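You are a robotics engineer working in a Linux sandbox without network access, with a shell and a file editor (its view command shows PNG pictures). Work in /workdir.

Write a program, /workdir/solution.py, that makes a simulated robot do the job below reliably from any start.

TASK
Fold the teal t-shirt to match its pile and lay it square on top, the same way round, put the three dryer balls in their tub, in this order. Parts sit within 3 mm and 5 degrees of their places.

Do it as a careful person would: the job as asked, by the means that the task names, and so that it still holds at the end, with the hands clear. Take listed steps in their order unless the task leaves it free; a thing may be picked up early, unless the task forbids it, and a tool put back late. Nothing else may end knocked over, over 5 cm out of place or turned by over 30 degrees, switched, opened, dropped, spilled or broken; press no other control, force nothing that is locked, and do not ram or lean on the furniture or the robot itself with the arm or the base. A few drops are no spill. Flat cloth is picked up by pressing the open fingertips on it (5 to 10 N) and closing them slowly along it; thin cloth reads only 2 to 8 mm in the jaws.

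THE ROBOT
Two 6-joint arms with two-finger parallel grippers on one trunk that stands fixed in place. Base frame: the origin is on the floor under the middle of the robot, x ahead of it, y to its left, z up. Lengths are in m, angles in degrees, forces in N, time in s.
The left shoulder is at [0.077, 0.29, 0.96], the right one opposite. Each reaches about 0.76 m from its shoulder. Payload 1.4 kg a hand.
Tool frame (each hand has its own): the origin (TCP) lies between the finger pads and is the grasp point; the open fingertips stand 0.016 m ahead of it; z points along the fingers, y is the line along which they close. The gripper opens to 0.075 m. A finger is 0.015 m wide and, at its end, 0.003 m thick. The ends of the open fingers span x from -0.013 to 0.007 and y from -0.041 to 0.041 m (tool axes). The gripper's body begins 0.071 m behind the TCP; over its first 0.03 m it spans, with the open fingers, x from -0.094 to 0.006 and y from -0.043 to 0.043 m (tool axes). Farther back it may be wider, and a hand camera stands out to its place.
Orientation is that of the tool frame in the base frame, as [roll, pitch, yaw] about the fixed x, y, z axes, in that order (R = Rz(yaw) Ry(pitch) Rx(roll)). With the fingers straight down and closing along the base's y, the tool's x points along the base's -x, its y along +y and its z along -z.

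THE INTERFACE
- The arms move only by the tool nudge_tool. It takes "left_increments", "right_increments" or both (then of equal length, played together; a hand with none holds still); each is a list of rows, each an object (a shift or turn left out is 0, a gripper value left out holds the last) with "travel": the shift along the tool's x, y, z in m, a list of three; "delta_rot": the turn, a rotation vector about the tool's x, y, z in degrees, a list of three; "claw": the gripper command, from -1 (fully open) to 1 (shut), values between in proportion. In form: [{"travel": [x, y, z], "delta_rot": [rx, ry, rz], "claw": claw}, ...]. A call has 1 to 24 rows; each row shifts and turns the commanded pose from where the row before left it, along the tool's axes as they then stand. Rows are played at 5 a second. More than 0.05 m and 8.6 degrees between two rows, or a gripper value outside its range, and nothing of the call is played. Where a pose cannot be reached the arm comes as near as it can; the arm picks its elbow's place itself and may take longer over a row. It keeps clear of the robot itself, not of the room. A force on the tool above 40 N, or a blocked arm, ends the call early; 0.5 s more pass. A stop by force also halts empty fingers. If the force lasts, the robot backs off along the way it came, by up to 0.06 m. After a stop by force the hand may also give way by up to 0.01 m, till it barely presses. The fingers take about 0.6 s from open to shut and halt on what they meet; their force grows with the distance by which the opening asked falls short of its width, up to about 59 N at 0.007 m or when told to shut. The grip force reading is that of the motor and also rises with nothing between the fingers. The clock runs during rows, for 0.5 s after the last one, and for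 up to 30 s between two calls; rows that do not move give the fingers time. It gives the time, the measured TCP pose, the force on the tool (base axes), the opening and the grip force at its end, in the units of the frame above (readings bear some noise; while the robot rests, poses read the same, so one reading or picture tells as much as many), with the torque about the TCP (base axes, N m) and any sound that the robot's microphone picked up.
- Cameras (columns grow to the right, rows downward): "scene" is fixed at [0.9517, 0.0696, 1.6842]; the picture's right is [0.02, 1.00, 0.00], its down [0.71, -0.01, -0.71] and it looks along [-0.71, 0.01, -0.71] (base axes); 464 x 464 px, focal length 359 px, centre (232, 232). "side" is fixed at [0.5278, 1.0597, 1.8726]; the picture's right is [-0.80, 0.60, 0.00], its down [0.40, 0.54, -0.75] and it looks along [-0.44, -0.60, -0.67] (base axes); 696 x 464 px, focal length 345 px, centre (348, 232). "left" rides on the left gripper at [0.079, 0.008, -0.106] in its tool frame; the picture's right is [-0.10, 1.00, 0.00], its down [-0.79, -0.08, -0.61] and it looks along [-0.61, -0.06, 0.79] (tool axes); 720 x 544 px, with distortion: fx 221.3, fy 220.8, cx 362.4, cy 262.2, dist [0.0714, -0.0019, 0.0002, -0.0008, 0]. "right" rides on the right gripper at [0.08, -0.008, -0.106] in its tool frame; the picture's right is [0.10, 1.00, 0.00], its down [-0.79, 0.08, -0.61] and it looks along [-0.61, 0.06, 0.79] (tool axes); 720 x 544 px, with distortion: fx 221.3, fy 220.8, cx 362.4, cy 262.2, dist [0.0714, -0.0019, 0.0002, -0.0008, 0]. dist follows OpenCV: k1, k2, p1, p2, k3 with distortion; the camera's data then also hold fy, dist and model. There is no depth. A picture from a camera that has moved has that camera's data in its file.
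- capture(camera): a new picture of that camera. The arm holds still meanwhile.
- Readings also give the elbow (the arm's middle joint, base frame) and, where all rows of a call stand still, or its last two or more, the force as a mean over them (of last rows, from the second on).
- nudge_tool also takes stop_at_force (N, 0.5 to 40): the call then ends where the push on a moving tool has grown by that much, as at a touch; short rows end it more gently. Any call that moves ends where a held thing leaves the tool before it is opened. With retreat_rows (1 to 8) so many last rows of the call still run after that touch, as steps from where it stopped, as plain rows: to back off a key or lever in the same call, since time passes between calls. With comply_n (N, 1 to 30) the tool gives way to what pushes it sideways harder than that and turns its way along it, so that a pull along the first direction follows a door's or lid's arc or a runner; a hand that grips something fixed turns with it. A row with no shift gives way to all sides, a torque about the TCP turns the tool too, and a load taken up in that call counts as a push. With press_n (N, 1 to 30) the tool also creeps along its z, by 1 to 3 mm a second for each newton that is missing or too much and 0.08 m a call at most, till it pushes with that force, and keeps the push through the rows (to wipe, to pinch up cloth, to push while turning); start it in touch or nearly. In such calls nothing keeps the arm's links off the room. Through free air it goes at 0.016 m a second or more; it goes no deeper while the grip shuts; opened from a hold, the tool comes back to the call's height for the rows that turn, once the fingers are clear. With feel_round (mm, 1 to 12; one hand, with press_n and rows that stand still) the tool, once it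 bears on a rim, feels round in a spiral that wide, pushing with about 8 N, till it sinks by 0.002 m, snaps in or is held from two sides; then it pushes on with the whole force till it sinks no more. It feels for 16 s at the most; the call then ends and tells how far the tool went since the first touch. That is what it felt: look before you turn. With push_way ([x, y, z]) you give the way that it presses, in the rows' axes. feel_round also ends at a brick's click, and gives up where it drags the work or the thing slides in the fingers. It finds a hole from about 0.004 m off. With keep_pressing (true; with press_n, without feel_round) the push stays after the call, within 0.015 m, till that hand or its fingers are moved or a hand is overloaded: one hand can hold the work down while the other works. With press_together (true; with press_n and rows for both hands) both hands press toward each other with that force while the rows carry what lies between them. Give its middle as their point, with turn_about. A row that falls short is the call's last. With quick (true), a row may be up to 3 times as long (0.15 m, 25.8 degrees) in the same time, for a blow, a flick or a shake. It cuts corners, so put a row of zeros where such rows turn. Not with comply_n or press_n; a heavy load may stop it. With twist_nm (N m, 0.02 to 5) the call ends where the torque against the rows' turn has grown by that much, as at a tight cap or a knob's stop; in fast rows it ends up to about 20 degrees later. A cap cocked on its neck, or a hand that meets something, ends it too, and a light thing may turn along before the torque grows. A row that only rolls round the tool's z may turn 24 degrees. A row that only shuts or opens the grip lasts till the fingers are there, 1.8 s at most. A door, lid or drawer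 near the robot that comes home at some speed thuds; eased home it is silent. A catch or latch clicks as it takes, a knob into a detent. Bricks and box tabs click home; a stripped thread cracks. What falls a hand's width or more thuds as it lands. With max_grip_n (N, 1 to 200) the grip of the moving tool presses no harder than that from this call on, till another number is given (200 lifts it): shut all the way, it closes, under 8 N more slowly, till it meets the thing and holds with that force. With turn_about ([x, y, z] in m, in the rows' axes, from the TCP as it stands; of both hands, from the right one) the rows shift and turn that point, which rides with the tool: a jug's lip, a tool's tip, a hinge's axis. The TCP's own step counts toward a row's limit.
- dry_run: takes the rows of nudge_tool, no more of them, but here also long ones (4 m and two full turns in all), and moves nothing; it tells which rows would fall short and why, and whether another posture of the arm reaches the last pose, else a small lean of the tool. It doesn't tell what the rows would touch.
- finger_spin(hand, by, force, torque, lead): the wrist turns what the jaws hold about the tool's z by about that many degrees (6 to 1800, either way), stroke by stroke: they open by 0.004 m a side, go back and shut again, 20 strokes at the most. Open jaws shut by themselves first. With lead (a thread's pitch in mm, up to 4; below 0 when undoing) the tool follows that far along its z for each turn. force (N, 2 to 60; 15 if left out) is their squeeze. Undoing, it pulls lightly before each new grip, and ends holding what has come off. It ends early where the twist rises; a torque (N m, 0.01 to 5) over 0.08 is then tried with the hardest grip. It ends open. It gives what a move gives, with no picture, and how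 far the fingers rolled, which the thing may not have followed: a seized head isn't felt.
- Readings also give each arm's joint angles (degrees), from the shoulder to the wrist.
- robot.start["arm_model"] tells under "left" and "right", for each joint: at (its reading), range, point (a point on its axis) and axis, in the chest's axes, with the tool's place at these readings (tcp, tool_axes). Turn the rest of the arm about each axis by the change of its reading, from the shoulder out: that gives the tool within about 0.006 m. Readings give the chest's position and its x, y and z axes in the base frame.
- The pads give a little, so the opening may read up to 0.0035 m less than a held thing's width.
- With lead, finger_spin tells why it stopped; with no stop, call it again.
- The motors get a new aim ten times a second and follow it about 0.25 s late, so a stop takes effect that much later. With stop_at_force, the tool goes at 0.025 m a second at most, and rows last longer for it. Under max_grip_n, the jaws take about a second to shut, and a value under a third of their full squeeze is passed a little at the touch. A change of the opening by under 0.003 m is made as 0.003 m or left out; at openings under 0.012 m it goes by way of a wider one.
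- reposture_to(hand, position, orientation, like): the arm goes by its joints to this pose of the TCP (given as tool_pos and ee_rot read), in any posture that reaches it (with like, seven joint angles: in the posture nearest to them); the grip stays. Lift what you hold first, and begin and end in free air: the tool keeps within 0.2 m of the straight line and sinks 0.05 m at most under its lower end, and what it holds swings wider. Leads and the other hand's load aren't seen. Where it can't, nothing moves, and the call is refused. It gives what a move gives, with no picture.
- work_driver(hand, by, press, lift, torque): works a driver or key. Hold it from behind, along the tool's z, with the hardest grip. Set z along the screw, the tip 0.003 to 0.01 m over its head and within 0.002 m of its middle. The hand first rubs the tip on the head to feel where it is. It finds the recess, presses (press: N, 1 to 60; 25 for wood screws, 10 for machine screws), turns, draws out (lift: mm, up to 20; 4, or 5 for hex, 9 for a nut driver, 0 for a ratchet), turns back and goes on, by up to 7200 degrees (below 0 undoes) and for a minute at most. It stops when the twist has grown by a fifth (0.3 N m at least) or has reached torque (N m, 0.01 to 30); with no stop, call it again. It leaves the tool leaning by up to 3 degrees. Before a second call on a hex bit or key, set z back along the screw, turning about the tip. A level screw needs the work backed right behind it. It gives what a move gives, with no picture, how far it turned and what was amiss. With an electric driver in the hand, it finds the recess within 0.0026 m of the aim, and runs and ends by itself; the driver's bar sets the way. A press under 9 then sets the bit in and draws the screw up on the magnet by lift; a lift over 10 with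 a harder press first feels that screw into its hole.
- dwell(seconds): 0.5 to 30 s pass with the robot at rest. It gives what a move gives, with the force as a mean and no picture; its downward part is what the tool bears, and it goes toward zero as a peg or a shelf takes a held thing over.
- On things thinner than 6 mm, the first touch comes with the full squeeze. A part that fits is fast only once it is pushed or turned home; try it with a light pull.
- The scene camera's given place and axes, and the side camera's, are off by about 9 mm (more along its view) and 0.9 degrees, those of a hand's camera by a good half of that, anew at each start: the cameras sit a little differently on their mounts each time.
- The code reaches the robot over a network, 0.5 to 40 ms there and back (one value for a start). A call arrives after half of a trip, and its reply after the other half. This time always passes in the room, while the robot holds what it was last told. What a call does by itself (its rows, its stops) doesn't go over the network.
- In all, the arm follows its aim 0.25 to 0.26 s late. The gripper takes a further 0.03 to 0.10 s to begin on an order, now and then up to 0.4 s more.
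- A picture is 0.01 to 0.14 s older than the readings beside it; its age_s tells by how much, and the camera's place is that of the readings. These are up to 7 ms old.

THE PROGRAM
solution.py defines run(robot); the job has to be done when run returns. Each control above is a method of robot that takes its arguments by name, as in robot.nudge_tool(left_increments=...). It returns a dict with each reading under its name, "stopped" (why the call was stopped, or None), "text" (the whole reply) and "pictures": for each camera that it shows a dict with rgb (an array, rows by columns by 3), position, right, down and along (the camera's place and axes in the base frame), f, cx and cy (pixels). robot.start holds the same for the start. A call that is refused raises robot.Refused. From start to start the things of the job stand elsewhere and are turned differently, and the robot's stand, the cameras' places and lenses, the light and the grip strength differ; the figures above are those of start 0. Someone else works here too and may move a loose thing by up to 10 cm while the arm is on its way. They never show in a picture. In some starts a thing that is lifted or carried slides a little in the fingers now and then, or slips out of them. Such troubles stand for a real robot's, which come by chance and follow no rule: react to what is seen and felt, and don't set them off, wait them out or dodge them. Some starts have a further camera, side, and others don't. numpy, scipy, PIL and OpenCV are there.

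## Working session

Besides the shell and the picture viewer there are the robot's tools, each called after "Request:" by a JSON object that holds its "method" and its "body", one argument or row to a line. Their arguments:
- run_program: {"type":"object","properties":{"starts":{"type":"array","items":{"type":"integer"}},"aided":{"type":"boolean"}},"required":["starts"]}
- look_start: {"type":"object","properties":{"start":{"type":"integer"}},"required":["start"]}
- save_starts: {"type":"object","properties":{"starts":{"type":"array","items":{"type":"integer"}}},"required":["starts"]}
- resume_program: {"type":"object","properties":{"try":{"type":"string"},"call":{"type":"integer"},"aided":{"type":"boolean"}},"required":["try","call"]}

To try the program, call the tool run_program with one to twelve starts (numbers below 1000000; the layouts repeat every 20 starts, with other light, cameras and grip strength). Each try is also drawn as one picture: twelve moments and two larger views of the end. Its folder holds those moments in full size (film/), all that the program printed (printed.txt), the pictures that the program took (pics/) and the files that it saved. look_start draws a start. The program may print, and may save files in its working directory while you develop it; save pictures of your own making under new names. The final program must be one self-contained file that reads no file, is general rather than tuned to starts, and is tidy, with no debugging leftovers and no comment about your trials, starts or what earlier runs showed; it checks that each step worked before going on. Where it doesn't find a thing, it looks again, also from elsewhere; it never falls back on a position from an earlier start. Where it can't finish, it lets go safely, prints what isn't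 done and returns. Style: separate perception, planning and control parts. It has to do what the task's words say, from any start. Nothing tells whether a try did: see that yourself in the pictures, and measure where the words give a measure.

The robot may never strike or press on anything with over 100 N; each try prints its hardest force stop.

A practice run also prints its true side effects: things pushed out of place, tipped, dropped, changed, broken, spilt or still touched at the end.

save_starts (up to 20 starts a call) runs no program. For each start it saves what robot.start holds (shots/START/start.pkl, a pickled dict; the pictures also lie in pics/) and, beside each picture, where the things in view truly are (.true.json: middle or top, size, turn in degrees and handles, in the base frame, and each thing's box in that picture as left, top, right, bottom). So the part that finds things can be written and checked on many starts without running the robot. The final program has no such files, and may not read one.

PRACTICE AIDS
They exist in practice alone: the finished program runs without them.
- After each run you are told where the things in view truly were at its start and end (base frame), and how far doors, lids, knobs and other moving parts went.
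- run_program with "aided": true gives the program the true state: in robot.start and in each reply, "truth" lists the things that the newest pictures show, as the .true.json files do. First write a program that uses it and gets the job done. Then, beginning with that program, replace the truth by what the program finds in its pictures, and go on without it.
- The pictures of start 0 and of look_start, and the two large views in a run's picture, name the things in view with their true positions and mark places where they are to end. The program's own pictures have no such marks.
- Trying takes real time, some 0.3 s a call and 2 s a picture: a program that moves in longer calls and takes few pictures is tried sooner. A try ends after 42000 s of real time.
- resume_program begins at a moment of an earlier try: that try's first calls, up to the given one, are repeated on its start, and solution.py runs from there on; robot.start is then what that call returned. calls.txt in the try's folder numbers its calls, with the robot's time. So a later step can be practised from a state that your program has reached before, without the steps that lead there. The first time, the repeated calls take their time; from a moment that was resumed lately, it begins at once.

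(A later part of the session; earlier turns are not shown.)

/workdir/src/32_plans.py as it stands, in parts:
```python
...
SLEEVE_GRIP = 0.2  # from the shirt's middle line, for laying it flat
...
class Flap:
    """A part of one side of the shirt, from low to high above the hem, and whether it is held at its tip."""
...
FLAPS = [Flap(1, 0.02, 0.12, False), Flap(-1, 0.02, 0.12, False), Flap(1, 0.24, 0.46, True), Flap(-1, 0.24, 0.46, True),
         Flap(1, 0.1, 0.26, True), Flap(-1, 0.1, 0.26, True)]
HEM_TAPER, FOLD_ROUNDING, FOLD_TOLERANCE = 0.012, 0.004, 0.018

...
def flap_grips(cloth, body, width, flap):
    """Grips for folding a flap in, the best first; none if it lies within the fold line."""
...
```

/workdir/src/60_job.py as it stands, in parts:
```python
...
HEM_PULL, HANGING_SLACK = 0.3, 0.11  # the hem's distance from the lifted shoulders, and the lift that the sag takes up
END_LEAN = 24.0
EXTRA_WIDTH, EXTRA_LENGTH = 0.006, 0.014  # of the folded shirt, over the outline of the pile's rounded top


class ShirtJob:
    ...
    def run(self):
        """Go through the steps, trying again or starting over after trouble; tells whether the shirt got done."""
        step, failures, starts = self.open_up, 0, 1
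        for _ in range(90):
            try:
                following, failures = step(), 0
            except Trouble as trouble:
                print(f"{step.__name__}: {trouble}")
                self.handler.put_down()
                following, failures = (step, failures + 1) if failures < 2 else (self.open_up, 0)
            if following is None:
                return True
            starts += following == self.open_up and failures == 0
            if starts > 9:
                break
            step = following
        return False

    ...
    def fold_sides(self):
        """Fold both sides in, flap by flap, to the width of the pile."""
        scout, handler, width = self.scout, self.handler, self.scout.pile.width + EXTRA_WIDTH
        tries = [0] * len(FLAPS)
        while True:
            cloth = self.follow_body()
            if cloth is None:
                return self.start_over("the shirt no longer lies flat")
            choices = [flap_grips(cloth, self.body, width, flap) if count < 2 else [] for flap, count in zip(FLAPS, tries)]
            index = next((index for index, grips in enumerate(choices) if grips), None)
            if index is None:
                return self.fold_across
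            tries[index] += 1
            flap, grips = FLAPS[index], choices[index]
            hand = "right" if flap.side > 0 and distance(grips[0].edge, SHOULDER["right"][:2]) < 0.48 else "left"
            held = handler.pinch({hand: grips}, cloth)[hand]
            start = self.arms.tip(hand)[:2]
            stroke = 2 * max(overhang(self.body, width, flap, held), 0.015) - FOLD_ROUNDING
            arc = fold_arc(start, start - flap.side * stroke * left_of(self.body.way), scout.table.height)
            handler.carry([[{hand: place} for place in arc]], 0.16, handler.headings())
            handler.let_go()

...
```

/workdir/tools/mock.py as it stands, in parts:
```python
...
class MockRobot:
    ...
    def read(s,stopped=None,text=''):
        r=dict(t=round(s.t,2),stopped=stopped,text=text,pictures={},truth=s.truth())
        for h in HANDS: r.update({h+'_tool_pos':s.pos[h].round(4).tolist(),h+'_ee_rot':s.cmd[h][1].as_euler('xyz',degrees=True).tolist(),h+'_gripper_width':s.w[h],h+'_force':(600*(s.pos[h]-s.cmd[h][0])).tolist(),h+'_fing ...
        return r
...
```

```bash
cd /workdir && cat src/10_geometry.py src/30_motion.py src/40_control.py src/24_shirt.py
```

```text
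"""Fold the teal t-shirt, lay it on its pile, then put the three dryer balls in their tub."""
from contextlib import suppress
from dataclasses import dataclass, replace

import cv2
import numpy as np
from scipy import ndimage
from scipy.optimize import least_squares
from scipy.spatial.transform import Rotation, Slerp

HANDS = ("left", "right")
OTHER = {"left": "right", "right": "left"}
AHEAD = np.array([1.0, 0.0])


class Trouble(Exception):
    """A step did not come off."""


class OutOfReach(Trouble):
    """A hand cannot get at what it is to take."""


# ======================================================================================
# Geometry
# ======================================================================================

def unit(vector):
    vector = np.asarray(vector, float)
    return vector / max(np.linalg.norm(vector), 1e-9)


def distance(a, b):
    return float(np.linalg.norm(np.subtract(a, b)))


def heading_of(vector):
    return float(np.degrees(np.arctan2(vector[1], vector[0])))


def way_of(heading):
    return np.array([np.cos(np.radians(heading)), np.sin(np.radians(heading))])


def left_of(way):
    return np.array([-way[1], way[0]])


def wrap(angle, period=360.0):
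    return (angle + period / 2) % period - period / 2


def at(place, height):
    return np.array([place[0], place[1], height], float)


def attitude(heading=0.0, lean=0.0, roll=0.0):
    """Fingers down, leant out toward the heading, then rolled. Unrolled jaws close across the heading."""
    angles = np.stack(np.broadcast_arrays(heading, np.negative(lean), roll), -1)
    return Rotation.from_euler("ZYZ", angles, degrees=True) * Rotation.from_euler("y", 180, degrees=True)


# ======================================================================================
# Planning: what the arms can reach, and the rows that take them there
# ======================================================================================

SHOULDER = {"left": np.array([0.06, 0.3, 0.96]), "right": np.array([0.06, -0.3, 0.96])}
UPPER_ARM, FOREARM, WRIST_LINK = 0.264, 0.252, 0.074
WRIST_IN_TOOL = np.array([-0.0434, 0.0, -0.1666])
CHEST_FRONT, CHEST_TOP = 0.125, 0.97
ROW_TIME = 0.2
# Spheres (x, y, z, radius in the tool frame) that enclose the camera, the gripper's body and the wrist.
HAND_SPHERES = np.array([[0.079, 0, -0.110, 0.026], [-0.066, 0.02, -0.092, 0.030], [-0.066, -0.02, -0.092, 0.030],
                         [-0.020, 0.02, -0.092, 0.030], [-0.020, -0.02, -0.092, 0.030],
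                         [-0.043, 0, -0.160, 0.042], [-0.043, 0, -0.230, 0.042]])


def bearing(hand, place):
    place = np.asarray(place)
    return np.degrees(np.arctan2(place[..., 1] - SHOULDER[hand][1], place[..., 0] - SHOULDER[hand][0]))


def reach_margin(hand, places, axes):
    """Room, in about degrees, that the joints have left at these tool poses; below 0 out of reach."""
    wrist = places + axes @ WRIST_IN_TOOL - SHOULDER[hand]
    radius = np.hypot(wrist[..., 0], wrist[..., 1])
    out = np.stack([wrist[..., 0] / radius, wrist[..., 1] / radius, np.zeros_like(radius)], -1)
    side = np.cross([0, 0, 1.0], out)
    fingers = axes[..., 2]
    swing = np.arcsin(np.clip((fingers * side).sum(-1), -1, 1))
    pitch = np.arctan2((fingers * out).sum(-1), fingers[..., 2]) % (2 * np.pi)
    forward = radius - 0.02 - WRIST_LINK * np.sin(pitch)
    upward = wrist[..., 2] - WRIST_LINK * np.cos(pitch)
    span = np.hypot(forward, upward)
    elbow = np.arccos(np.clip((span ** 2 - UPPER_ARM ** 2 - FOREARM ** 2) / (2 * UPPER_ARM * FOREARM), -1, 1))
    shoulder = np.arctan2(forward, upward) - np.arctan2(FOREARM * np.sin(elbow), UPPER_ARM + FOREARM * np.cos(elbow))
    link = out * np.sin(pitch)[..., None] + np.array([0, 0, 1.0]) * np.cos(pitch)[..., None]
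    unrolled = np.cross(side, link)
    roll = np.arctan2((axes[..., 0] * np.cross(fingers, unrolled)).sum(-1), (axes[..., 0] * unrolled).sum(-1))
    joints = np.degrees([1.53 - abs(pitch - shoulder - elbow - 0.24), 1.53 - abs(swing), 2.05 - abs(roll),
                         shoulder + 1.5, 2.05 - shoulder, 2.75 - elbow])
    return np.minimum(joints.min(0) - 1.0, (UPPER_ARM + FOREARM - 0.006 - span) * 500)


def hand_spheres(places, axes):
    """Centres of the hand's spheres, shaped (..., sphere, 3)."""
    return np.asarray(places)[..., None, :] + np.swapaxes(axes @ HAND_SPHERES[:, :3].T, -1, -2)


def hand_body(place, turn):
    """The hand as an obstacle: spheres (x, y, z, radius)."""
    return list(np.column_stack([hand_spheres(place, turn.as_matrix()), HAND_SPHERES[:, 3]]))


def gap_between_hands(poses):
    """The least gap between the two hands at each of their poses (places, attitudes)."""
    left, right = (hand_spheres(places, turns.as_matrix()) for places, turns in (poses[hand] for hand in HANDS))
    apart = np.linalg.norm(left[..., :, None, :] - right[..., None, :, :], axis=-1)
    return (apart - HAND_SPHERES[:, 3, None] - HAND_SPHERES[:, 3]).min((-1, -2))


def room_for(places, axes, floor, obstacles):
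    """The least gap between the hand's body and the floor, the robot's chest or the obstacles (spheres)."""
    centres, radii = hand_spheres(places, axes), HAND_SPHERES[:, 3]
    gaps = [centres[..., 2] - floor + 0.005, np.maximum(centres[..., 0] - CHEST_FRONT, centres[..., 2] - CHEST_TOP)]
    gaps += [np.linalg.norm(centres - sphere[:3], axis=-1) - sphere[3] for sphere in obstacles]
    return (np.min(gaps, axis=0) - radii).min(-1)


def lean_into_reach(hand, places, wishes):
    """The wished attitudes along a path, each leant out from the shoulder by as little as its reach needs."""
    leans = np.arange(0.0, 131.0, 2.0)
    pivots = -np.stack([-np.sin(np.radians(bearing(hand, places))), np.cos(np.radians(bearing(hand, places))),
                        np.zeros(len(places))], -1)
    turns = Rotation.from_rotvec((pivots[:, None] * leans[:, None]).reshape(-1, 3), degrees=True).as_matrix()
    axes = turns.reshape(len(places), -1, 3, 3) @ wishes.as_matrix()[:, None]
    reachable = reach_margin(hand, places[:, None], axes) > 1.0
    if not reachable.any(1).all():
        raise Trouble(f"the {hand} hand cannot reach {places[~reachable.any(1)][0].round(2)}")
    return Rotation.from_rotvec(pivots * leans[reachable.argmax(1), None], degrees=True) * wishes


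def plan_rows(starts, paths, speeds):
    """Poses, one a row, along paths that the hands go together.

    starts: hand -> (place, attitude, wished attitude); paths: hand -> [(place, wished attitude)];
    speeds: m/s for each leg."""
    shares = np.linspace(0, 1, 13)[1:]
    quick = max(speeds) > 0.24
    steps = np.repeat(speeds, len(shares)) * ROW_TIME
    tracks, durations = {}, np.full(len(steps), 1e-4)
    for hand, path in paths.items():
        place, turn, wish = starts[hand]
        corners = np.array([place] + [point for point, _ in path])
        stations = (np.arange(len(path))[:, None] + shares).ravel()
        places = np.column_stack([np.interp(stations, range(len(corners)), column) for column in corners.T])
        wishes = Slerp(range(len(corners)), Rotation.concatenate([wish] + [w for _, w in path]))(stations)
        turns = Rotation.concatenate([turn, lean_into_reach(hand, places, wishes)])
        places = np.vstack([place, places])
        turned = np.degrees((turns[:-1].inv() * turns[1:]).magnitude())
        durations = np.max([durations, np.linalg.norm(np.diff(places, axis=0), axis=1) / steps,
                            turned / (20.0 if quick else 8.2)], axis=0)
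        tracks[hand] = places, turns
    legs = durations.reshape(len(speeds), -1)
    clock = np.r_[0, np.cumsum(legs * (np.ceil(legs.sum(1) - 0.02).clip(1) / legs.sum(1))[:, None])]
    ticks = np.minimum(np.arange(1, round(clock[-1]) + 1), clock[-1])
    return {hand: (np.column_stack([np.interp(ticks, clock, column) for column in places.T]), Slerp(clock, turns)(ticks))
            for hand, (places, turns) in tracks.items()}, quick


def rows_through(start, places, turns):
    """The steps, in the tool's own axes, from the pose start through these poses."""
    before = Rotation.concatenate([start[1], turns])[:-1].inv()
    travels = before.apply(np.diff(np.vstack([start[0], places]), axis=0))
    return [{"travel": travel.tolist(), "delta_rot": turn.tolist()}
            for travel, turn in zip(travels, (before * turns).as_rotvec(degrees=True))]


def fingertip_offset(axes):
    """From the TCP to the middle of the fingertips' lowest edge."""
    lowest = -0.003 - 0.009 * np.clip(axes[..., 2, 0] / 0.2, -1, 1)
    return axes[..., 0] * lowest[..., None] + axes[..., 2] * 0.016


ATTITUDES = attitude(*[grid.ravel() for grid in np.meshgrid(
    np.arange(-180, 180, 7.5), np.r_[0:46:3, 50:81:6], np.arange(-180, 180, 30.0))])


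def rank_attitudes(hand, tip, floor, obstacles, jaws=None, like=None, tilt=1.0, most_lean=80.0, above=0.07):
    """Attitudes for working with the fingertips at tip, and a little above it: a few different ones, the best first.

    The hand stays clear of the floor and of the obstacles (spheres). Its jaws close about along the heading jaws
    and stand no more than tilt degrees off level; like is an attitude to stay near."""
    turns = ATTITUDES[np.abs(ATTITUDES.as_matrix()[:, 2, 1]) < np.sin(np.radians(tilt)) + 1e-6]
    axes = turns.as_matrix()
    places = tip - fingertip_offset(axes)
    margin = np.minimum(reach_margin(hand, places - [0, 0, 0.012], axes), reach_margin(hand, places + [0, 0, above], axes))
    clearance = room_for(places, axes, floor, obstacles)
    lean, slant = np.degrees(np.arccos(np.clip(-axes[:, 2, 2], -1, 1))), np.degrees(np.arcsin(np.abs(axes[:, 2, 1]).clip(0, 1)))
    roll = wrap(np.degrees(np.arctan2(-axes[:, 1, 0], -axes[:, 0, 0])) - bearing(hand, tip))
    cost = (lean / 25) ** 2 + (slant / 25) ** 2 + (roll / 110) ** 4 + 3 / (1 + margin.clip(0))
    cost += 3 * (1 - clearance / 0.035).clip(0) ** 2
    if jaws is not None:
        cost += (wrap(np.degrees(np.arctan2(axes[:, 1, 1], axes[:, 0, 1])) - jaws, 180) / 25) ** 2
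    if like is not None:
        cost += (np.degrees((turns * like.inv()).magnitude()) / 20) ** 2
    cost[(margin < 1.5) | (clearance < 0.012) | (lean > most_lean + 0.5)] = np.inf
    ranked = []
    while np.isfinite(cost.min()) and len(ranked) < 8:
        ranked.append(turns[cost.argmin()])
        cost[np.degrees((turns * ranked[-1].inv()).magnitude()) < 12] = np.inf
    return ranked


# ======================================================================================
# Control: the arms and their fingers
# ======================================================================================

FULL_OPENING = 0.075
MOST_ROWS = 24


def claw_for(opening):
    return float(np.clip(1 - 2 * opening / FULL_OPENING, -1, 1))


class Arms:
    """Moves the hands to places in the base frame, keeping track of the poses they were last told."""

    def __init__(self, robot):
        self.robot = robot
        self.reading = robot.start
        self.aim, self.wish = {}, {}
        self.settled = True
        self.aim_where_they_are(HANDS)

    def place(self, hand):
        return np.array(self.reading[f"{hand}_tool_pos"], float)

    def turn(self, hand):
        return Rotation.from_euler("xyz", self.reading[f"{hand}_ee_rot"], degrees=True)

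    def tip(self, hand):
        return self.place(hand) + fingertip_offset(self.turn(hand).as_matrix())

    def heading(self, hand):
        return heading_of(self.turn(hand).apply([0, 1, 0])) - 90

    def opening(self, hand):
        return self.reading[f"{hand}_gripper_width"]

    def lag(self, hand):
        """How far the hand stands off the place it was told."""
        return self.place(hand) - self.aim[hand][0]

    def aim_where_they_are(self, hands):
        for hand in hands:
            self.aim[hand], self.wish[hand] = (self.place(hand), self.turn(hand)), self.turn(hand)

    def plan(self, paths, speed):
        """Poses, one a row, for paths of places or of (place, attitude); a place alone keeps the attitude."""
        full = {}
        for hand, path in paths.items():
            full[hand], wish = [], self.wish[hand]
            for point in path:
                place, wish = point if isinstance(point, tuple) else (point, wish)
                full[hand].append((np.array(place, float), wish))
        legs = len(next(iter(full.values())))
        poses, quick = plan_rows({hand: (*self.aim[hand], self.wish[hand]) for hand in paths}, full,
                                 np.broadcast_to(speed, legs))
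        if gap_between_hands({**self.aim, **poses}).min() < min(0.003, gap_between_hands(self.aim) - 0.003):
            raise Trouble("the hands would meet")
        return poses, {hand: path[-1][1] for hand, path in full.items()}, quick

    def can_go(self, paths):
        try:
            poses, rows = self.plan(paths, 0.3)[0], {}
            for hand, (places, turns) in poses.items():
                some = np.unique(np.linspace(0, len(places) - 1, MOST_ROWS).round().astype(int))
                rows[f"{hand}_increments"] = rows_through(self.aim[hand], places[some], turns[some])
            return "fall short" not in self.robot.dry_run(**rows)["text"]
        except (Trouble, self.robot.Refused):
            return False

    def move(self, paths, speed=0.5, opening=None, rest=0):
        poses, wishes, quick = self.plan(paths, speed)
        rows = {hand: rows_through(self.aim[hand], *poses[hand]) for hand in poses}
        count = len(next(iter(rows.values())))
        for hand in rows:
            if opening is not None:
                rows[hand][0]["claw"] = claw_for(opening)
            rows[hand] += [{"travel": [0.0, 0.0, 0.0]}] * rest
        for first in range(0, count + rest, MOST_ROWS):
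            self.send({hand: rows[hand][first:first + MOST_ROWS] for hand in rows}, **({"quick": True} if quick else {}))
            last = min(first + MOST_ROWS, count) - 1
            for hand, (places, turns) in poses.items():
                self.aim[hand] = places[last], turns[last]
        self.wish.update(wishes)

    def rise(self, hands, height):
        """Lift hands straight up; if the planner finds no way, as far as they will go."""
        try:
            self.move({hand: [self.aim[hand][0] + (0, 0, min(0.03, height / 2)), self.aim[hand][0] + (0, 0, height)]
                       for hand in hands}, (0.15, 0.45))
        except Trouble:
            for hand in hands:
                back = 0.15 * unit(SHOULDER[hand] - self.place(hand)) * (1, 1, 0)
                with suppress(Trouble):
                    self.send({hand: [{"travel": self.aim[hand][1].inv().apply((back + (0, 0, 1)) * height / 5).tolist()}] * 5})
                self.aim_where_they_are([hand])

    def swing_to(self, hand, place, turn, opening):
        """Take an empty hand to a pose in free air; by its joints if it cannot go straight."""
        try:
            self.move({hand: [(place, turn)]}, 0.7, opening)
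        except Trouble:
            self.call(self.robot.reposture_to, [hand], hand=hand, position=[float(value) for value in place],
                      orientation=turn.as_euler("xyz", degrees=True).tolist(), like=self.robot.start[f"{hand}_joint angles"])
            self.aim[hand], self.wish[hand] = (np.array(place, float), turn), turn
            self.grip([hand], opening)

    def grip(self, hands, opening, **options):
        self.send({hand: [{"claw": claw_for(opening)}] for hand in hands}, **options)

    def settle(self):
        if not self.settled:
            self.reading, self.settled = self.robot.dwell(seconds=0.5), True

    def send(self, rows, **options):
        self.call(self.robot.nudge_tool, rows, **{f"{hand}_increments": rows[hand] for hand in rows}, **options)

    def call(self, control, hands, **arguments):
        try:
            self.reading, self.settled = control(**arguments), False
        except self.robot.Refused as refusal:
            raise Trouble(f"a move was refused: {refusal}") from refusal
        if self.reading["stopped"] or "out of reach" in self.reading["text"]:
            self.aim_where_they_are(hands)
            raise Trouble(self.reading["stopped"] or "a hand fell short of its aim")


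# ======================================================================================
# Perception: how the shirt lies
# ======================================================================================

# Half of a t-shirt's pattern: across from its middle line, and up from its hem.
HEM, ARMPIT, CUFF, SLEEVE_TIP = (0.178, 0.0), (0.171, 0.28), (0.211, 0.27), (0.266, 0.355)
SHOULDER_SEAM, NECK, NAPE = (0.149, 0.427), (0.06, 0.475), (0.02, 0.465)
HALF_PATTERN = np.array([HEM, ARMPIT, CUFF, SLEEVE_TIP, SHOULDER_SEAM, NECK, NAPE])
PATTERN = np.vstack([HALF_PATTERN, HALF_PATTERN[::-1] * (-1, 1)])
PATTERN_GRID = Grid((-0.4, -0.15), (0.4, 0.6), 0.003)


def signed_depth(grid, mask):
    """How far inside the mask each cell is; below 0 outside."""
    return (ndimage.distance_transform_edt(mask) - ndimage.distance_transform_edt(~mask)) * grid.step


PATTERN_DEPTH = signed_depth(PATTERN_GRID, PATTERN_GRID.paint(PATTERN))


def pattern_depth(points):
    return PATTERN_GRID.value(PATTERN_DEPTH, points)


def shoulder_line(across):
    """The point of the pattern's upper outline that lies this far from its middle line."""
    corners = np.array([NAPE, NECK, SHOULDER_SEAM, SLEEVE_TIP])
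    return np.array([across, np.interp(abs(across), *corners.T)])


@dataclass
class Lay:
    """How the shirt was put down: midway between the hands, how far apart they were, and where it trails from them."""
    middle: np.ndarray
    span: float
    trail: np.ndarray

    @property
    def axes(self):
        return np.column_stack([left_of(self.trail), self.trail])


@dataclass
class Spread:
    """The pattern laid over the cloth. If doubled, what was beyond the line between the hands has flopped over it."""
    lay: Lay
    origin: np.ndarray
    heading: float
    shrink: float
    doubled: bool
    overlap: float = 0.0

    @property
    def axes(self):
        return np.column_stack([way_of(self.heading), left_of(way_of(self.heading))])

    def place(self, points):
        local = (np.asarray(points) - self.origin) @ self.axes
        local[..., 1] = (np.abs(local[..., 1]) if self.doubled else local[..., 1]) * self.shrink
        return self.lay.middle + local @ self.lay.axes.T

    def depth(self, local):
        """How far inside the laid pattern places are that are given in the axes of the lay."""
        ahead = pattern_depth(self.origin + local / (1, self.shrink) @ self.axes.T)
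        if not self.doubled:
            return ahead
        behind = pattern_depth(self.origin + local / (1, -self.shrink) @ self.axes.T)
        return np.minimum(np.maximum(ahead, behind), local[..., 1] + 0.008)

    def way_at(self, point, way=(0.0, 1.0)):
        """Where a way on the pattern points on the table, at this point of the pattern."""
        return unit(self.place(point) - self.place(point - 0.01 * np.array(way)))

    def outline(self):
        """The rectangle of the body, its length pointing from the hem to the collar, if it lies in one layer."""
        hem, neck = self.place((0.0, 0.0)), self.place((0.0, NECK[1]))
        return Box((hem + neck) / 2, unit(neck - hem), distance(hem, neck), 2 * HEM[0], 0.0)

    def lies_free(self, point):
        """Whether no other part of the shirt lies on or under this point of the pattern."""
        local = (np.asarray(point) - self.origin) @ self.axes
        held = distance(np.abs(local), (self.lay.span / 2, 0)) < 0.05
        return not self.doubled or held or abs(local[1]) < 0.03 or pattern_depth(self.origin + self.axes @ (local * (1, -1))) < 0.005


def spread_guesses(lay):
    """The ways in which the pattern can be held by two points near its outline that are as far apart as the hands."""
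    rim = Cloth(PATTERN_GRID, PATTERN_DEPTH > 0.018).rim[::4]
    for first in rim:
        apart = np.linalg.norm(rim - first, axis=1) - min(lay.span, 0.5)
        for second in rim[(apart > -0.025) & (apart < 0.04) & (rim[:, 0] + first[0] >= -0.01)]:
            for doubled in (True, False):
                yield Spread(lay, (first + second) / 2, heading_of(second - first), 0.95, doubled)


def find_spread(cloth, lay, guesses=None):
    """The way of laying the pattern over the cloth that fits its outline best."""
    def rate(spread, local, covered):
        inside = np.clip(0.5 + spread.depth(local) / 0.015, 0, 1)
        weights = np.where(np.abs(local[:, 0]) > lay.span / 2 + 0.04, 0.5, 1.0)
        spread.overlap = (weights @ (inside * covered)) / (weights @ (inside + covered - inside * covered))
        return spread.overlap

    def probes(step):
        local = Grid((-0.36, -0.14), (0.36, 0.52), step).points(0)[..., :2].reshape(-1, 2)
        places = lay.middle + local @ lay.axes.T
        seen = cloth.grid.value(cloth.seen, places)
        return local[seen], cloth.grid.value(cloth.mask, places[seen]).astype(float)

    coarse, fine = probes(0.02), probes(0.008)
    results = []
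    for best in sorted(guesses or spread_guesses(lay), key=lambda guess: -rate(guess, *coarse))[:8]:
        rate(best, *fine)
        for size in (2, 2, 1, 1, 1, 0.5, 0.5):
            for step in np.vstack([np.eye(4), -np.eye(4)]) * size * (0.005, 0.005, 1.5, 0.015):
                trial = Spread(lay, best.origin + step[:2], best.heading + step[2],
                               float(np.clip(best.shrink + step[3], 0.85, 1.02)), best.doubled)
                best = max(best, trial, key=lambda spread: spread.overlap or rate(spread, *fine))
        results.append(best)
    return max(results, key=lambda spread: spread.overlap)


def find_flat(cloth):
    """The pattern laid over a shirt that lies in one layer, its collar toward the robot."""
    lay = Lay(cloth.places.mean(0) - (0.24, 0), 0.64, np.array([1.0, 0.0]))
    return find_spread(cloth, lay, [Spread(lay, np.array([0.0, up]), heading, 1.0, False)
                                    for up in np.arange(0.42, 0.52, 0.02) for heading in range(165, 196, 5)])


def find_shift(before, after, cells, reach):
    """How far the cloth in these cells seems shifted from one sighting to the next, and the share that still differs."""
    cells = cells & after.seen
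    if cells.sum() < 400:
        return np.zeros(2), 0.0
    stride = 1 + cells.sum() // 1500
    places, covered = places_of(after.grid, cells)[::stride], after.mask[cells][::stride]
    shifts = Grid((-reach, -reach), (reach, reach)).points(0)[..., :2].reshape(-1, 2)
    misfits = np.array([(before.grid.value(before.mask, places - shift) != covered).mean() for shift in shifts])
    best = (misfits + 0.025 * (shifts ** 2).sum(1) / reach ** 2).argmin()
    return shifts[best], float(misfits[best])


def find_drift(before, after):
    """How far the shirt as a whole has shifted between two sightings, judged by the outline that is left unchanged."""
    band = morph(after.grid, after.mask, cv2.MORPH_GRADIENT, 0.008)
    return find_shift(before, after, band, 0.11)


def find_hem(views, strip, expected):
    """How far along the strip's axis its hem lies, which is about at expected; None if no view shows it."""
    middle = strip.place(expected, 0)
    grid, found = Grid(middle - 0.1, middle + 0.1), []
    for view in views:
        for cloth in find_cloths([view], strip.height, grid, 0.002)[:1]:
            along, across = strip.local(cloth.places).T
            band = along[np.abs(across) < 0.05]
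            if len(band) > 300:
                hem = np.quantile(band, 0.02) - 0.002
                if abs(hem - expected) < 0.06 and grid.value(cloth.seen, strip.place(hem - 0.015, 0)):
                    found.append(hem)
    return float(np.mean(found)) if found else None
```

```bash
cd /workdir && cat src/20_camera.py src/22_scene.py; cat tools/harness.py tools/build.py tools/tops.py tools/offline.py
```

```text
# ======================================================================================
# Perception: the hand cameras and the view from above
# ======================================================================================

WOOD_RED, WOOD_BLUE = 0.19, -0.33


class View:
    """A hand camera's picture, and the camera's pose."""

    def __init__(self, picture, tcp, turn, opening):
        self.rgb = balanced(np.asarray(picture["rgb"]))
        self.lens = np.array([[picture["f"], 0, picture["cx"]], [0, picture.get("fy", picture["f"]), picture["cy"]], [0, 0, 1]])
        self.dist = np.array(picture.get("dist", np.zeros(5)), float)
        self.axes = np.array([picture["right"], picture["down"], picture["along"]], float)
        self.position = np.array(picture["position"], float)
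        self.tcp, self.turn, self.opening = tcp, turn, opening

    def pixels(self, points):
        local = (np.asarray(points, float) - self.position) @ self.axes.T
        flat = local[..., :2] / np.maximum(local[..., 2:], 1e-3)
        square = np.minimum((flat ** 2).sum(-1, keepdims=True), 9.0)
        return flat * (1 + self.dist[0] * square + self.dist[1] * square ** 2) * self.lens.diagonal()[:2] + self.lens[:2, 2]

    def rays(self, pixels):
        flat = cv2.undistortPointsIter(np.asarray(pixels, float).reshape(-1, 1, 2), self.lens, self.dist, None, None,
                                       (cv2.TERM_CRITERIA_COUNT, 25, 0)).reshape(-1, 2)
        rays = np.column_stack([flat, np.ones(len(flat))]) @ self.axes
        return rays / np.linalg.norm(rays, axis=1, keepdims=True)

    def fingertips(self, shift=0.0):
        tips = np.array([[0.005, side * (self.opening / 2 + 0.0015), 0.014] for side in (-1, 1)])
        return self.pixels(self.tcp + self.turn.apply(tips - shift))

    def hand_mask(self):
        """The part of the picture that the camera's own hand covers."""
        mask = np.zeros(self.rgb.shape[:2], np.uint8)
        width = 80 + 1000 * self.opening
        for tip, side in zip(self.fingertips(), (-1, 1)):
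            finger = np.array([(-7, -5), (7, -7), (width, 115), (width, 320), (-24, 320), (-22, 110)]) * (side, 1)
            cv2.fillPoly(mask, [np.round(tip + finger).astype(np.int32)], 1)
        mask[340:, 225:535] = 1
        return mask > 0

    def sample(self, points):
        """Colours at a grid of points, and which of them this view really shows."""
        pixels = (self.pixels(points) - 0.5).astype(np.float32)
        return (cv2.remap(self.rgb, pixels, None, cv2.INTER_LINEAR, borderMode=cv2.BORDER_REPLICATE),
                cv2.remap((~self.hand_mask()).astype(np.uint8), pixels, None, cv2.INTER_NEAREST) > 0)

    def correct(self, mount_error, tilt):
        """Shift the camera on its mount, and turn the whole hand about its fingers."""
        self.position = self.tcp + tilt.apply(self.position + self.turn.apply(mount_error) - self.tcp)
        self.axes, self.turn = tilt.apply(self.axes), tilt * self.turn


def find_mount_error(views):
    """How far the camera sits off its given place on the hand, from where the open fingertips show."""
    view = views[0]
    brightest = np.max([v.rgb.max(-1) for v in views], axis=0).astype(float)
    found = []
    for column, row in view.fingertips().astype(int):
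        window = brightest[row - 22:row + 23, column - 22:column + 23]
        finger = np.argwhere(window < (window.min() + np.median(window[:6])) / 2)
        top = finger[:, 0].min()
        found.append([column - 21.5 + finger[finger[:, 0] <= top + 1, 1].mean(), row - 22 + top])

    def misfit(shift):
        return np.r_[(view.fingertips(shift) - found).ravel(), shift / 0.004]

    shift = least_squares(misfit, np.zeros(3), x_scale=0.001).x
    return shift if np.linalg.norm(shift) < 0.016 else np.zeros(3)


def find_tilt(view, guess, doubt):
    """The turn that makes the straight edges in the picture upright, or level and square to the robot."""
    segments = cv2.createLineSegmentDetector().detect(cv2.cvtColor(view.rgb, cv2.COLOR_RGB2GRAY))[0]
    if segments is None:
        return guess
    segments = segments.reshape(-1, 2, 2) + 0.5
    lengths = np.linalg.norm(segments[:, 0] - segments[:, 1], axis=1)
    columns, rows = np.clip(segments.mean(1), 0, np.array(view.rgb.shape[1::-1]) - 1).astype(int).T
    keep = (lengths > 14) & ~view.hand_mask()[rows, columns]
    if keep.sum() < 10:
        return guess
    segments, lengths = segments[keep], lengths[keep]
    normals = np.cross(view.rays(segments[:, 0]), view.rays(segments[:, 1]))
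    normals /= np.linalg.norm(normals, axis=1, keepdims=True)
    offsets = np.stack(np.meshgrid(*[np.radians(np.linspace(-doubt, doubt, 13))] * 3), -1).reshape(-1, 3)
    trials = Rotation.from_rotvec(offsets) * guess
    misses = np.abs(trials.as_matrix() @ normals.T).min(1)
    tilt = trials[(np.exp(-0.5 * (misses / 0.02) ** 2) @ lengths).argmax()]
    noise = 0.004 + 0.18 / lengths
    stiffness = (3 / np.radians(doubt)) ** 2
    for width in (3, 2, 1.5, 1, 1, 1, 1):
        turned = tilt.apply(normals)
        along = np.eye(3)[np.abs(turned).argmin(1)]
        miss, slope = (turned * along).sum(1), np.cross(turned, along)
        weighted = slope.T / noise ** 2 / (1 + (miss / (width * noise)) ** 2) ** 2
        pull = weighted @ miss + stiffness * (tilt * guess.inv()).as_rotvec()
        tilt = Rotation.from_rotvec(-np.linalg.solve(weighted @ slope + stiffness * np.eye(3), pull)) * tilt
    return tilt


def chroma(rgb):
    """How much redder, and how much bluer, than green each pixel is, as logarithms."""
    logs = np.log(rgb.astype(np.float32) + 8)
    return logs[..., 0] - logs[..., 1], logs[..., 2] - logs[..., 1]


def balanced(rgb):
    """The picture with its red and blue scaled so that the wooden top has the same tint under any colour cast."""
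    few = rgb[::4, ::4]
    red, blue = chroma(few)
    wood = (red > 0) & (red < 0.4) & (blue < -0.18) & (blue > -0.6) & (few[..., 1] > 90) & (few[..., 0] < 248)
    if wood.mean() < 0.02:
        return np.ascontiguousarray(rgb)
    gains = np.exp([WOOD_RED - np.median(red[wood]), 0, WOOD_BLUE - np.median(blue[wood])])
    return np.clip(rgb * gains, 0, 255).astype(np.uint8)


def is_teal(rgb):
    red, blue = chroma(rgb)
    return (red < -0.17) & (blue > -0.35) & (blue < 0.12) & (rgb[..., 1] > 30)


def is_wood(rgb):
    red, blue = chroma(rgb)
    return (red > -0.1) & (red < 0.4) & (blue < WOOD_BLUE + 0.1) & (blue > -0.6) & (rgb[..., 1] > 70)


def is_purple(rgb):
    red, blue = chroma(rgb)
    return (blue > 0.22) & (red > 0.05)


def is_white(rgb):
    red, blue = chroma(rgb)
    return (np.abs(red) < 0.17) & (np.abs(blue) < 0.16) & (rgb[..., 1] > 110)


class Grid:
    """Square cells over a level area; arrays on it have x along their rows' index and y along their columns'."""

    def __init__(self, low, high, step=0.002):
        self.low, self.step = np.array(low, float), step
        self.shape = tuple(np.round((np.array(high) - self.low) / step).astype(int) + 1)

    def points(self, height):
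        places = self.place(np.moveaxis(np.indices(self.shape), 0, -1))
        return np.dstack([places, np.full(self.shape, height)])

    def place(self, cells):
        return self.low + np.asarray(cells) * self.step

    def cell(self, places):
        return np.round((np.asarray(places)[..., :2] - self.low) / self.step).astype(int)

    def value(self, array, places):
        cells = np.clip(self.cell(places), 0, np.array(self.shape) - 1)
        return array[cells[..., 0], cells[..., 1]]

    def disc(self, radius):
        return cv2.getStructuringElement(cv2.MORPH_ELLIPSE, (2 * round(radius / self.step) + 1,) * 2)

    def paint(self, corners):
        mask = np.zeros(self.shape, np.uint8)
        cv2.fillPoly(mask, [np.round((np.asarray(corners) - self.low)[:, ::-1] / self.step * 8).astype(np.int32)], 1, shift=3)
        return mask > 0


class Eyes:
    """Takes pictures with the hand cameras and puts their poses right, since the wrists' readings are degrees off."""

    def __init__(self, robot, arms):
        self.robot, self.arms = robot, arms
        self.mount_error = {hand: np.zeros(3) for hand in HANDS}
        self.usual_tilt = {}

    def shoot(self, hand):
        self.arms.settle()
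        picture = self.robot.capture(camera=hand)["pictures"][hand]
        return View(picture, self.arms.place(hand), self.arms.turn(hand), self.arms.opening(hand))

    def calibrate(self, hand, views):
        self.mount_error[hand] = find_mount_error(views)
        tilts = []
        for view in views:
            tilt = find_tilt(view, Rotation.identity(), 8.0)
            tilts.append(self.arm_swing(hand, view).inv().apply(tilt.as_rotvec()))
            view.correct(self.mount_error[hand], tilt)
        self.usual_tilt[hand] = np.median(tilts, axis=0)

    def look(self, hand):
        view = self.shoot(hand)
        guess = Rotation.from_rotvec(self.arm_swing(hand, view).apply(self.usual_tilt[hand]))
        view.correct(self.mount_error[hand], find_tilt(view, guess, 4.0))
        return view

    @staticmethod
    def arm_swing(hand, view):
        return Rotation.from_euler("z", bearing(hand, view.tcp + view.turn.apply(WRIST_IN_TOOL)), degrees=True)


# ======================================================================================
# Perception: the table and the things on it
# ======================================================================================

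WORK_AREA = Grid((0.12, -0.7), (0.9, 0.7))
BALL_RADIUS = 0.0245
BALL_HEIGHT, RIM_HEIGHT = 0.033, 0.049  # of the balls' middles and of the tub's rim, over the table


@dataclass
class Box:
    """A level rectangle: its middle, the way of its length, length, width and height above the floor."""
    middle: np.ndarray
    way: np.ndarray
    length: float
    width: float
    height: float

    def place(self, along, across):
        return self.middle + along * self.way + across * left_of(self.way)

    def local(self, places):
        return (np.asarray(places)[..., :2] - self.middle) @ np.column_stack([self.way, left_of(self.way)])

    def corners(self, margin=0.0):
        return np.array([self.place(a * (self.length / 2 + margin), b * (self.width / 2 + margin))
                         for a, b in ((-1, -1), (-1, 1), (1, 1), (1, -1))])

    def outside(self, places):
        """How far outside the rectangle places are; below 0 inside."""
        return (np.abs(self.local(places)) - (self.length / 2, self.width / 2)).max(-1)


@dataclass
class Table:
    """The top's height, its near and left edges, where its free part ends on the right, and the board that lies there."""
    height: float
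    near: float
    left: float
    right: float
    board: np.ndarray

    def cells(self, grid):
        places = grid.points(0)
        return (places[..., 0] > self.near - 0.004) & (places[..., 1] < self.left + 0.004)


@dataclass
class Cloth:
    """A teal thing from above: the cells that it covers, those of its white print, the cells in sight, and its height."""
    grid: Grid
    mask: np.ndarray
    printed: np.ndarray = None
    seen: np.ndarray = None
    height: float = 0.0

    @property
    def places(self):
        return places_of(self.grid, self.mask)

    @property
    def area(self):
        return self.mask.sum() * self.grid.step ** 2

    @property
    def rim(self):
        contours = cv2.findContours(self.mask.astype(np.uint8), cv2.RETR_EXTERNAL, cv2.CHAIN_APPROX_NONE)[0]
        return self.grid.place(max(contours, key=len)[:, 0, ::-1])

    @property
    def shows_print(self):
        return self.printed.sum() * self.grid.step ** 2 > 0.0002

    def match(self, box):
        """The share of their joint area that both the cloth and the rectangle cover."""
        shape = self.grid.paint(box.corners())
        return (self.mask & shape).sum() / (self.mask | shape).sum()


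def blobs(grid, mask, least_area):
    """The connected parts of a mask, largest first."""
    _, labels, stats, _ = cv2.connectedComponentsWithStats(mask.astype(np.uint8))
    order = 1 + np.argsort(-stats[1:, cv2.CC_STAT_AREA])
    return [labels == index for index in order if stats[index, cv2.CC_STAT_AREA] * grid.step ** 2 > least_area]


def morph(grid, mask, operation, radius):
    return cv2.morphologyEx(mask.astype(np.uint8), operation, grid.disc(radius)) > 0


def places_of(grid, mask):
    return grid.place(np.argwhere(mask))


def hull_of(grid, mask):
    return grid.paint(cv2.convexHull(places_of(grid, mask).astype(np.float32))[:, 0])


def from_above(views, grid, height):
    """The views blended into one picture of a level plane, the steepest counting most; and the cells in sight."""
    points = grid.points(height)
    total, weights = np.zeros(points.shape), np.zeros(grid.shape)
    for view in views:
        rgb, shown = view.sample(points)
        steepness = (view.position[2] - height) / np.linalg.norm(points - view.position, axis=-1)
        weight = steepness ** 12 * np.minimum(ndimage.distance_transform_edt(shown) * grid.step, 0.03)
        total += rgb * weight[..., None]
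        weights += weight
    return (total / np.maximum(weights, 1e-30)[..., None]).astype(np.uint8), weights > 0


def find_height(views, grid, heights, test):
    """The height at which the views agree best about what passes a colour test."""
    def discord(height):
        samples = [view.sample(grid.points(height)) for view in views]
        shown = np.sum([shown for _, shown in samples], axis=0)
        passed = np.sum([test(rgb) & shown for rgb, shown in samples], axis=0)
        return (passed * (shown - passed)).sum() / max((passed * (shown - 1)).sum(), 1) if (passed > 1).any() else 1.0

    return float(min(heights, key=discord))


def box_along(places, way, height, trim=0.015):
    """The rectangle that places fill, its length along way; small bumps on its sides are left out."""
    axes = np.column_stack([way, left_of(way)])
    low, high = np.quantile(places @ axes, [trim, 1 - trim], axis=0)
    return Box(axes @ (low + high) / 2, np.asarray(way, float), *((high - low) / (1 - 2 * trim)), height)


def box_around(places, toward, height):
    """The smallest such rectangle whose length lies about along toward."""
    boxes = [box_along(places[::3], way_of(heading_of(toward) + turn), height) for turn in np.arange(-45.0, 45.0)]
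    return min(boxes, key=lambda box: box.length * box.width)


def find_table_height(views):
    coarse = Grid((0.15, -0.7), (0.9, 0.7), 0.006)
    height = find_height(views, coarse, np.arange(0.6, 0.9, 0.02), is_wood)
    return find_height(views, coarse, height + np.arange(-0.02, 0.021, 0.004), is_wood)


def find_table(views, height):
    """The table's free part, which ends on the right at the board with the balls; None if it is not in sight."""
    grid = WORK_AREA
    rgb, seen = from_above(views, grid, height)
    bare = seen & (is_wood(rgb) | is_teal(rgb))
    parts = blobs(grid, morph(grid, morph(grid, bare, cv2.MORPH_CLOSE, 0.004), cv2.MORPH_OPEN, 0.006), 0.2)
    if not parts:
        return None
    top = parts[0]
    near = grid.low[0] + grid.step * np.quantile(top.argmax(0)[top.any(0)], 0.2)
    rows = top[grid.cell([near + 0.1, 0])[0]:grid.cell([near + 0.5, 0])[0]]
    left = grid.low[1] + grid.step * np.median(rows.shape[1] - 1 - rows[:, ::-1].argmax(1))
    things = blobs(grid, morph(grid, seen & ~top, cv2.MORPH_OPEN, 0.02), 0.01)
    boards = [thing for thing in things if (thing & is_purple(rgb)).sum() * grid.step ** 2 > BALL_RADIUS ** 2]
    if not boards:
        return None
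    board = places_of(grid, boards[0])
    return Table(height, near, left, float(np.quantile(board[:, 1], 0.99)), board.mean(0))


def find_cloths(views, height, grid=WORK_AREA, least_area=0.008, within=True):
    """The teal things, largest first, as far as they lie within the given cells."""
    rgb, seen = from_above(views, grid, height)
    seen = seen & within
    dyed = morph(grid, morph(grid, is_teal(rgb) & seen, cv2.MORPH_CLOSE, 0.002), cv2.MORPH_OPEN, 0.002)
    white = morph(grid, is_white(rgb) & seen, cv2.MORPH_OPEN, 0.004)
    patches = blobs(grid, white, 0.00015)
    printed = np.zeros(grid.shape, bool)
    for patch in patches:
        rim = morph(grid, patch, cv2.MORPH_DILATE, 0.008) & ~morph(grid, patch, cv2.MORPH_DILATE, 0.004) & seen
        if rim.any() and dyed[rim].mean() > 0.4 and patch.sum() * grid.step ** 2 < 0.012:
            printed |= patch
    joined = dyed | morph(grid, dyed | printed, cv2.MORPH_CLOSE, 0.006) & morph(grid, printed, cv2.MORPH_DILATE, 0.008)
    return [Cloth(grid, ndimage.binary_fill_holes(part), printed & part, seen, height)
            for part in blobs(grid, joined, least_area)]


def find_pile(views, height):
    """The top of the pile, its length pointing from the printed fold to the collar; None if it is not in sight."""
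    for cloth in find_cloths(views, height):
        if cloth.shows_print:
            box = box_around(cloth.places, cloth.places.mean(0) - places_of(cloth.grid, cloth.printed).mean(0), height)
            if cloth.match(box) > 0.88 and box.middle[1] < 0:
                return box
    return None


def find_tub(views, table):
    """The rim of the square white tub; None if it is not in sight. Its near side blends with the wall below it."""
    grid, height = WORK_AREA, table.height + RIM_HEIGHT
    rgb, seen = from_above(views, grid, height)
    rgb = cv2.GaussianBlur(rgb, (0, 0), 1.5)
    wood = blobs(grid, morph(grid, is_wood(rgb) & seen, cv2.MORPH_OPEN, 0.006), 0.02)
    if not wood:
        return None
    red, blue = chroma(rgb)
    white = seen & hull_of(grid, np.any(wood, axis=0)) & (red > -0.12) & (red < 0.3) & (blue > -0.095) & (rgb[..., 1] > 30)
    solid = morph(grid, ndimage.binary_fill_holes(white), cv2.MORPH_OPEN, 0.036)
    for part in blobs(grid, solid, 0.008):
        places = places_of(grid, morph(grid, part, cv2.MORPH_DILATE, 0.008) & white)
        rim = box_along(places[places[:, 0] > places[:, 0].max() - 0.09], np.array([1.0, 0.0]), height)
        if 0.11 < rim.width < 0.17 and distance(rim.middle, table.board) < 0.25:
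            return Box(rim.place((rim.length - rim.width) / 2, 0), rim.way, rim.width, rim.width, height)
    return None


def find_balls(views, height, grid=WORK_AREA):
    """Middles of the purple balls, taken to lie at this height."""
    rgb, seen = from_above(views, grid, height)
    depth = ndimage.distance_transform_edt(morph(grid, is_purple(rgb) & seen, cv2.MORPH_CLOSE, 0.004)) * grid.step
    depth = cv2.GaussianBlur(depth, (0, 0), 0.003 / grid.step)
    balls = []
    while depth.max() > 0.4 * BALL_RADIUS and len(balls) < 6:
        peak = grid.place(np.unravel_index(depth.argmax(), depth.shape))
        apart = np.linalg.norm(grid.points(height)[..., :2] - peak, axis=-1)
        core = depth * (apart < 0.6 * BALL_RADIUS) > 0.7 * depth.max()
        balls.append(at(places_of(grid, core).mean(0), height))
        depth[apart < 1.5 * BALL_RADIUS] = 0
    return balls
import os, sys, time, pickle, traceback
class Late(BaseException): pass
class Logged:
    "records every call in log.pkl"
    def __init__(s,robot,minutes=None):
        s.robot=robot; s.start=robot.start; s.Refused=robot.Refused; s.n=0; s.t0=time.time(); s.minutes=minutes
        s.truth=robot.start.get('truth'); s.now=robot.start.get('t',0); s.f=open('log.pkl','wb'); s.txt=open('notes.txt','w')
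        tag=os.path.basename(os.getcwd()); s.number=int(tag.split('start')[1].split('_')[0]) if 'start' in tag else 0
        s.dump({'name':'start',**{a:b for a,b in robot.start.items() if a!='pictures'}})
    def dump(s,e): pickle.dump(e,s.f); s.f.flush()
    def note(s,*a): s.txt.write(' '.join(map(str,(f'{s.n} t={s.now:.0f}',*a)))+'\n'); s.txt.flush()
    def thing(s,name): return [t for t in s.truth if t['name']==name]
    def __getattr__(s,name):
        def call(**k):
            if s.minutes and time.time()-s.t0>60*s.minutes: s.minutes=None; raise Late()
            t=time.time(); r=getattr(s.robot,name)(**k); s.n+=1
            e={a:b for a,b in r.items() if a!='pictures'}; f=sys._getframe(1); st=[]
            while f and len(st)<8: st.append(f.f_code.co_name); f=f.f_back
            e.update(name=name,args=k,real=time.time()-t,n=s.n,stack=st[::-1])
            if name=='capture': e['cam']={a:b for a,b in r['pictures'][k['camera']].items() if a!='rgb'}
            if r.get('truth'): s.truth=r['truth']
            s.now=r.get('t',s.now); s.dump(e); return r
        return call
"""build.py [exp file]: src/*.py (+ dev harness + experiment) -> solution.py"""
import sys,glob
t=''.join(open(f).read() for f in sorted(glob.glob('/workdir/src/*.py')))
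if len(sys.argv)>1:
    t+='\n\n'+open('/workdir/tools/harness.py').read()
    for f in sys.argv[1:]: t+='\n\n'+open(f).read()
open('/workdir/solution.py','w').write(t); compile(t,'solution.py','exec'); print(len(t.split('\n')),'lines')
"tops.py out.png ncols scale dir [dir..]: every changed look at the shirt, from above, truth marked"
import sys
exec(open('/workdir/tools/offline.py').read())
def looks(d,g=Grid((0.12,-0.25),(0.78,0.62),0.002)):
    c=d+'/views.pkl'
    V=views(d,2); out=[]; last=None
    W=[v for v in V if 'look_at_shirt' in v.stack]
    for a,b in zip(W[::2],W[1::2]):
        t=[x for x in (b.truth or a.truth or []) if x['name']=='teal t-shirt']; P=np.array(t[0]['own_corners']+[t[0]['neck']]) if t else None
        if P is not None and last is not None and abs(P-last).max()<0.004: continue
        last=P; out.append((a,b,P))
    return out
if __name__=='__main__':
    g=Grid((0.12,-0.2),(0.78,0.62),0.002); ims=[]; L=[]
    for d in sys.argv[4:]:
        for a,b,P in looks(d)[1:]:
            im=show(from_above([a,b],g,0.744)[0])
            if P is not None:
                for p,s in zip(P,'HHSSN'):
                    r,c=np.array(g.shape)-1-g.cell(p); cv2.circle(im,(int(c),int(r)),3,(0,0,255),-1); cv2.putText(im,s,(int(c)+3,int(r)-3),0,0.5,(0,0,255),1)
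            ims.append(im); L.append(f"{d.split('start')[1]} n{a.n} {[s for s in a.stack if s in ('hold','sides','cross','transport','fold_over','tips')]}")
    mont(ims,int(sys.argv[2]),sys.argv[1],float(sys.argv[3]),L)
"offline access to logged runs, with the current src"
import sys,glob,pickle,os,time; sys.path.insert(0,'/workdir/tools')
exec(compile(''.join(open(f).read() for f in sorted(glob.glob('/workdir/src/*.py'))),'src','exec'))
from mont import mont
np.set_printoptions(precision=3,suppress=True,linewidth=200)
def load(d):
    L=[]; f=open(d+'/log.pkl','rb')
    while True:
        try: L.append(pickle.load(f))
        except Exception: return L
def raw_views(d,hand=None):
    out=[]; last=None; F=iter(sorted([f for f in glob.glob(d+'/pics/*.png') if '/000_' not in f],key=lambda f:int(os.path.basename(f).split('_')[0])))
    for e in load(d):
        if e['name']=='capture': f=next(F)
        if 'left_tool_pos' in e: last=e
        if e['name']=='capture' and e['args']['camera'] in HANDS and hand in(None,e['args']['camera']):
            h=e['args']['camera']; pic=dict(e['cam'],rgb=cv2.imread(f)[:,:,::-1])
            v=View(pic,np.array(last[h+'_tool_pos']),Rotation.from_euler('xyz',last[h+'_ee_rot'],degrees=True),last[h+'_gripper_width']); v.hand=h; v.n=e['n']; v.stack=e['stack']; v.truth=e.get('truth'); out.append(v)
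    return out
def views(d,ncal=4):
    eyes=Eyes(None,None); V=raw_views(d)
    for h in HANDS:
        W=[v for v in V if v.hand==h]; eyes.calibrate(h,W[:ncal])
        for v in W[ncal:]:
            v.correct(eyes.mount_error[h],find_tilt(v,Rotation.from_rotvec(eyes.arm_swing(h,v).apply(eyes.usual_tilt[h])),4.0))
    return V
def show(rgb): return np.ascontiguousarray(rgb[::-1,::-1,::-1] if rgb.ndim==3 else (rgb[::-1,::-1]*255).astype(np.uint8))

def views005(st):
    d=f'/workdir/runs/005_start{st}/'; eyes=Eyes(None,None); V=[]
    for e in pickle.load(open(d+'log.pkl','rb')):
        if e['name']=='capture' and e['args']['camera'] in HANDS:
            h=e['args']['camera']; r=e['read']; v=View(dict(e['cam'],rgb=cv2.imread(d+e['file'])[:,:,::-1]),np.array(r[h+'_tool_pos']),Rotation.from_euler('xyz',r[h+'_ee_rot'],degrees=True),r[h+'_gripper_width']); v.hand=h; v.note=e['note']; V.append(v)
    for h in HANDS:
        W=[v for v in V if v.hand==h]; eyes.calibrate(h,W[:5])
        for v in W[5:]: v.correct(eyes.mount_error[h],find_tilt(v,Rotation.from_rotvec(eyes.arm_swing(h,v).apply(eyes.usual_tilt[h])),4.0))
    return V
```

```bash
cd /workdir && python - <<'E'
import re
p='src/60_job.py'; t=open(p).read()
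t=t.replace("""                following, failures = (step, failures + 1) if failures < 2 else (self.open_up, 0)
""","""                again = failures < 2 and not isinstance(trouble, OutOfReach)
                following, failures = (step, failures + 1) if again else (self.open_up, 0)
""")
t=t.replace("""            choices = [flap_grips(cloth, self.body, width, flap) if count < 2 else [] for flap, count in zip(FLAPS, tries)]
""","""            choices = [flap_grips(cloth, self.body, width, flap) if count < FOLD_TRIES else [] for flap, count in zip(FLAPS, tries)]
""")
t=t.replace("END_LEAN = 24.0\n","END_LEAN = 24.0\nFOLD_TRIES = 2\n")
open(p,'w').write(t)
p='src/32_plans.py'; t=open(p).read()
t=t.replace("0.012, 0.004, 0.018","0.012, 0.004, 0.022")
open(p,'w').write(t)
E
cat > exp/v1.py <<'E'
MINUTES=100
def VARIANTS(n):
    H=[Flap(1,0.02,0.12,False),Flap(-1,0.02,0.12,False)]; S=[Flap(1,0.24,0.46,True),Flap(-1,0.24,0.46,True)]; W=[Flap(1,0.1,0.26,True),Flap(-1,0.1,0.26,True)]
    return dict(SLEEVE_GRIP=(0.2,0.22,0.245)[n%3],FLAPS=(H+S+W,S+H+W)[n%2],HEM_PULL=(0.27,0.3)[n//2%2],FOLD_TRIES=(1,2)[n//4%2])
E
python tools/build.py exp/v1.py exp/c1.py
```

```text
1850 lines
```

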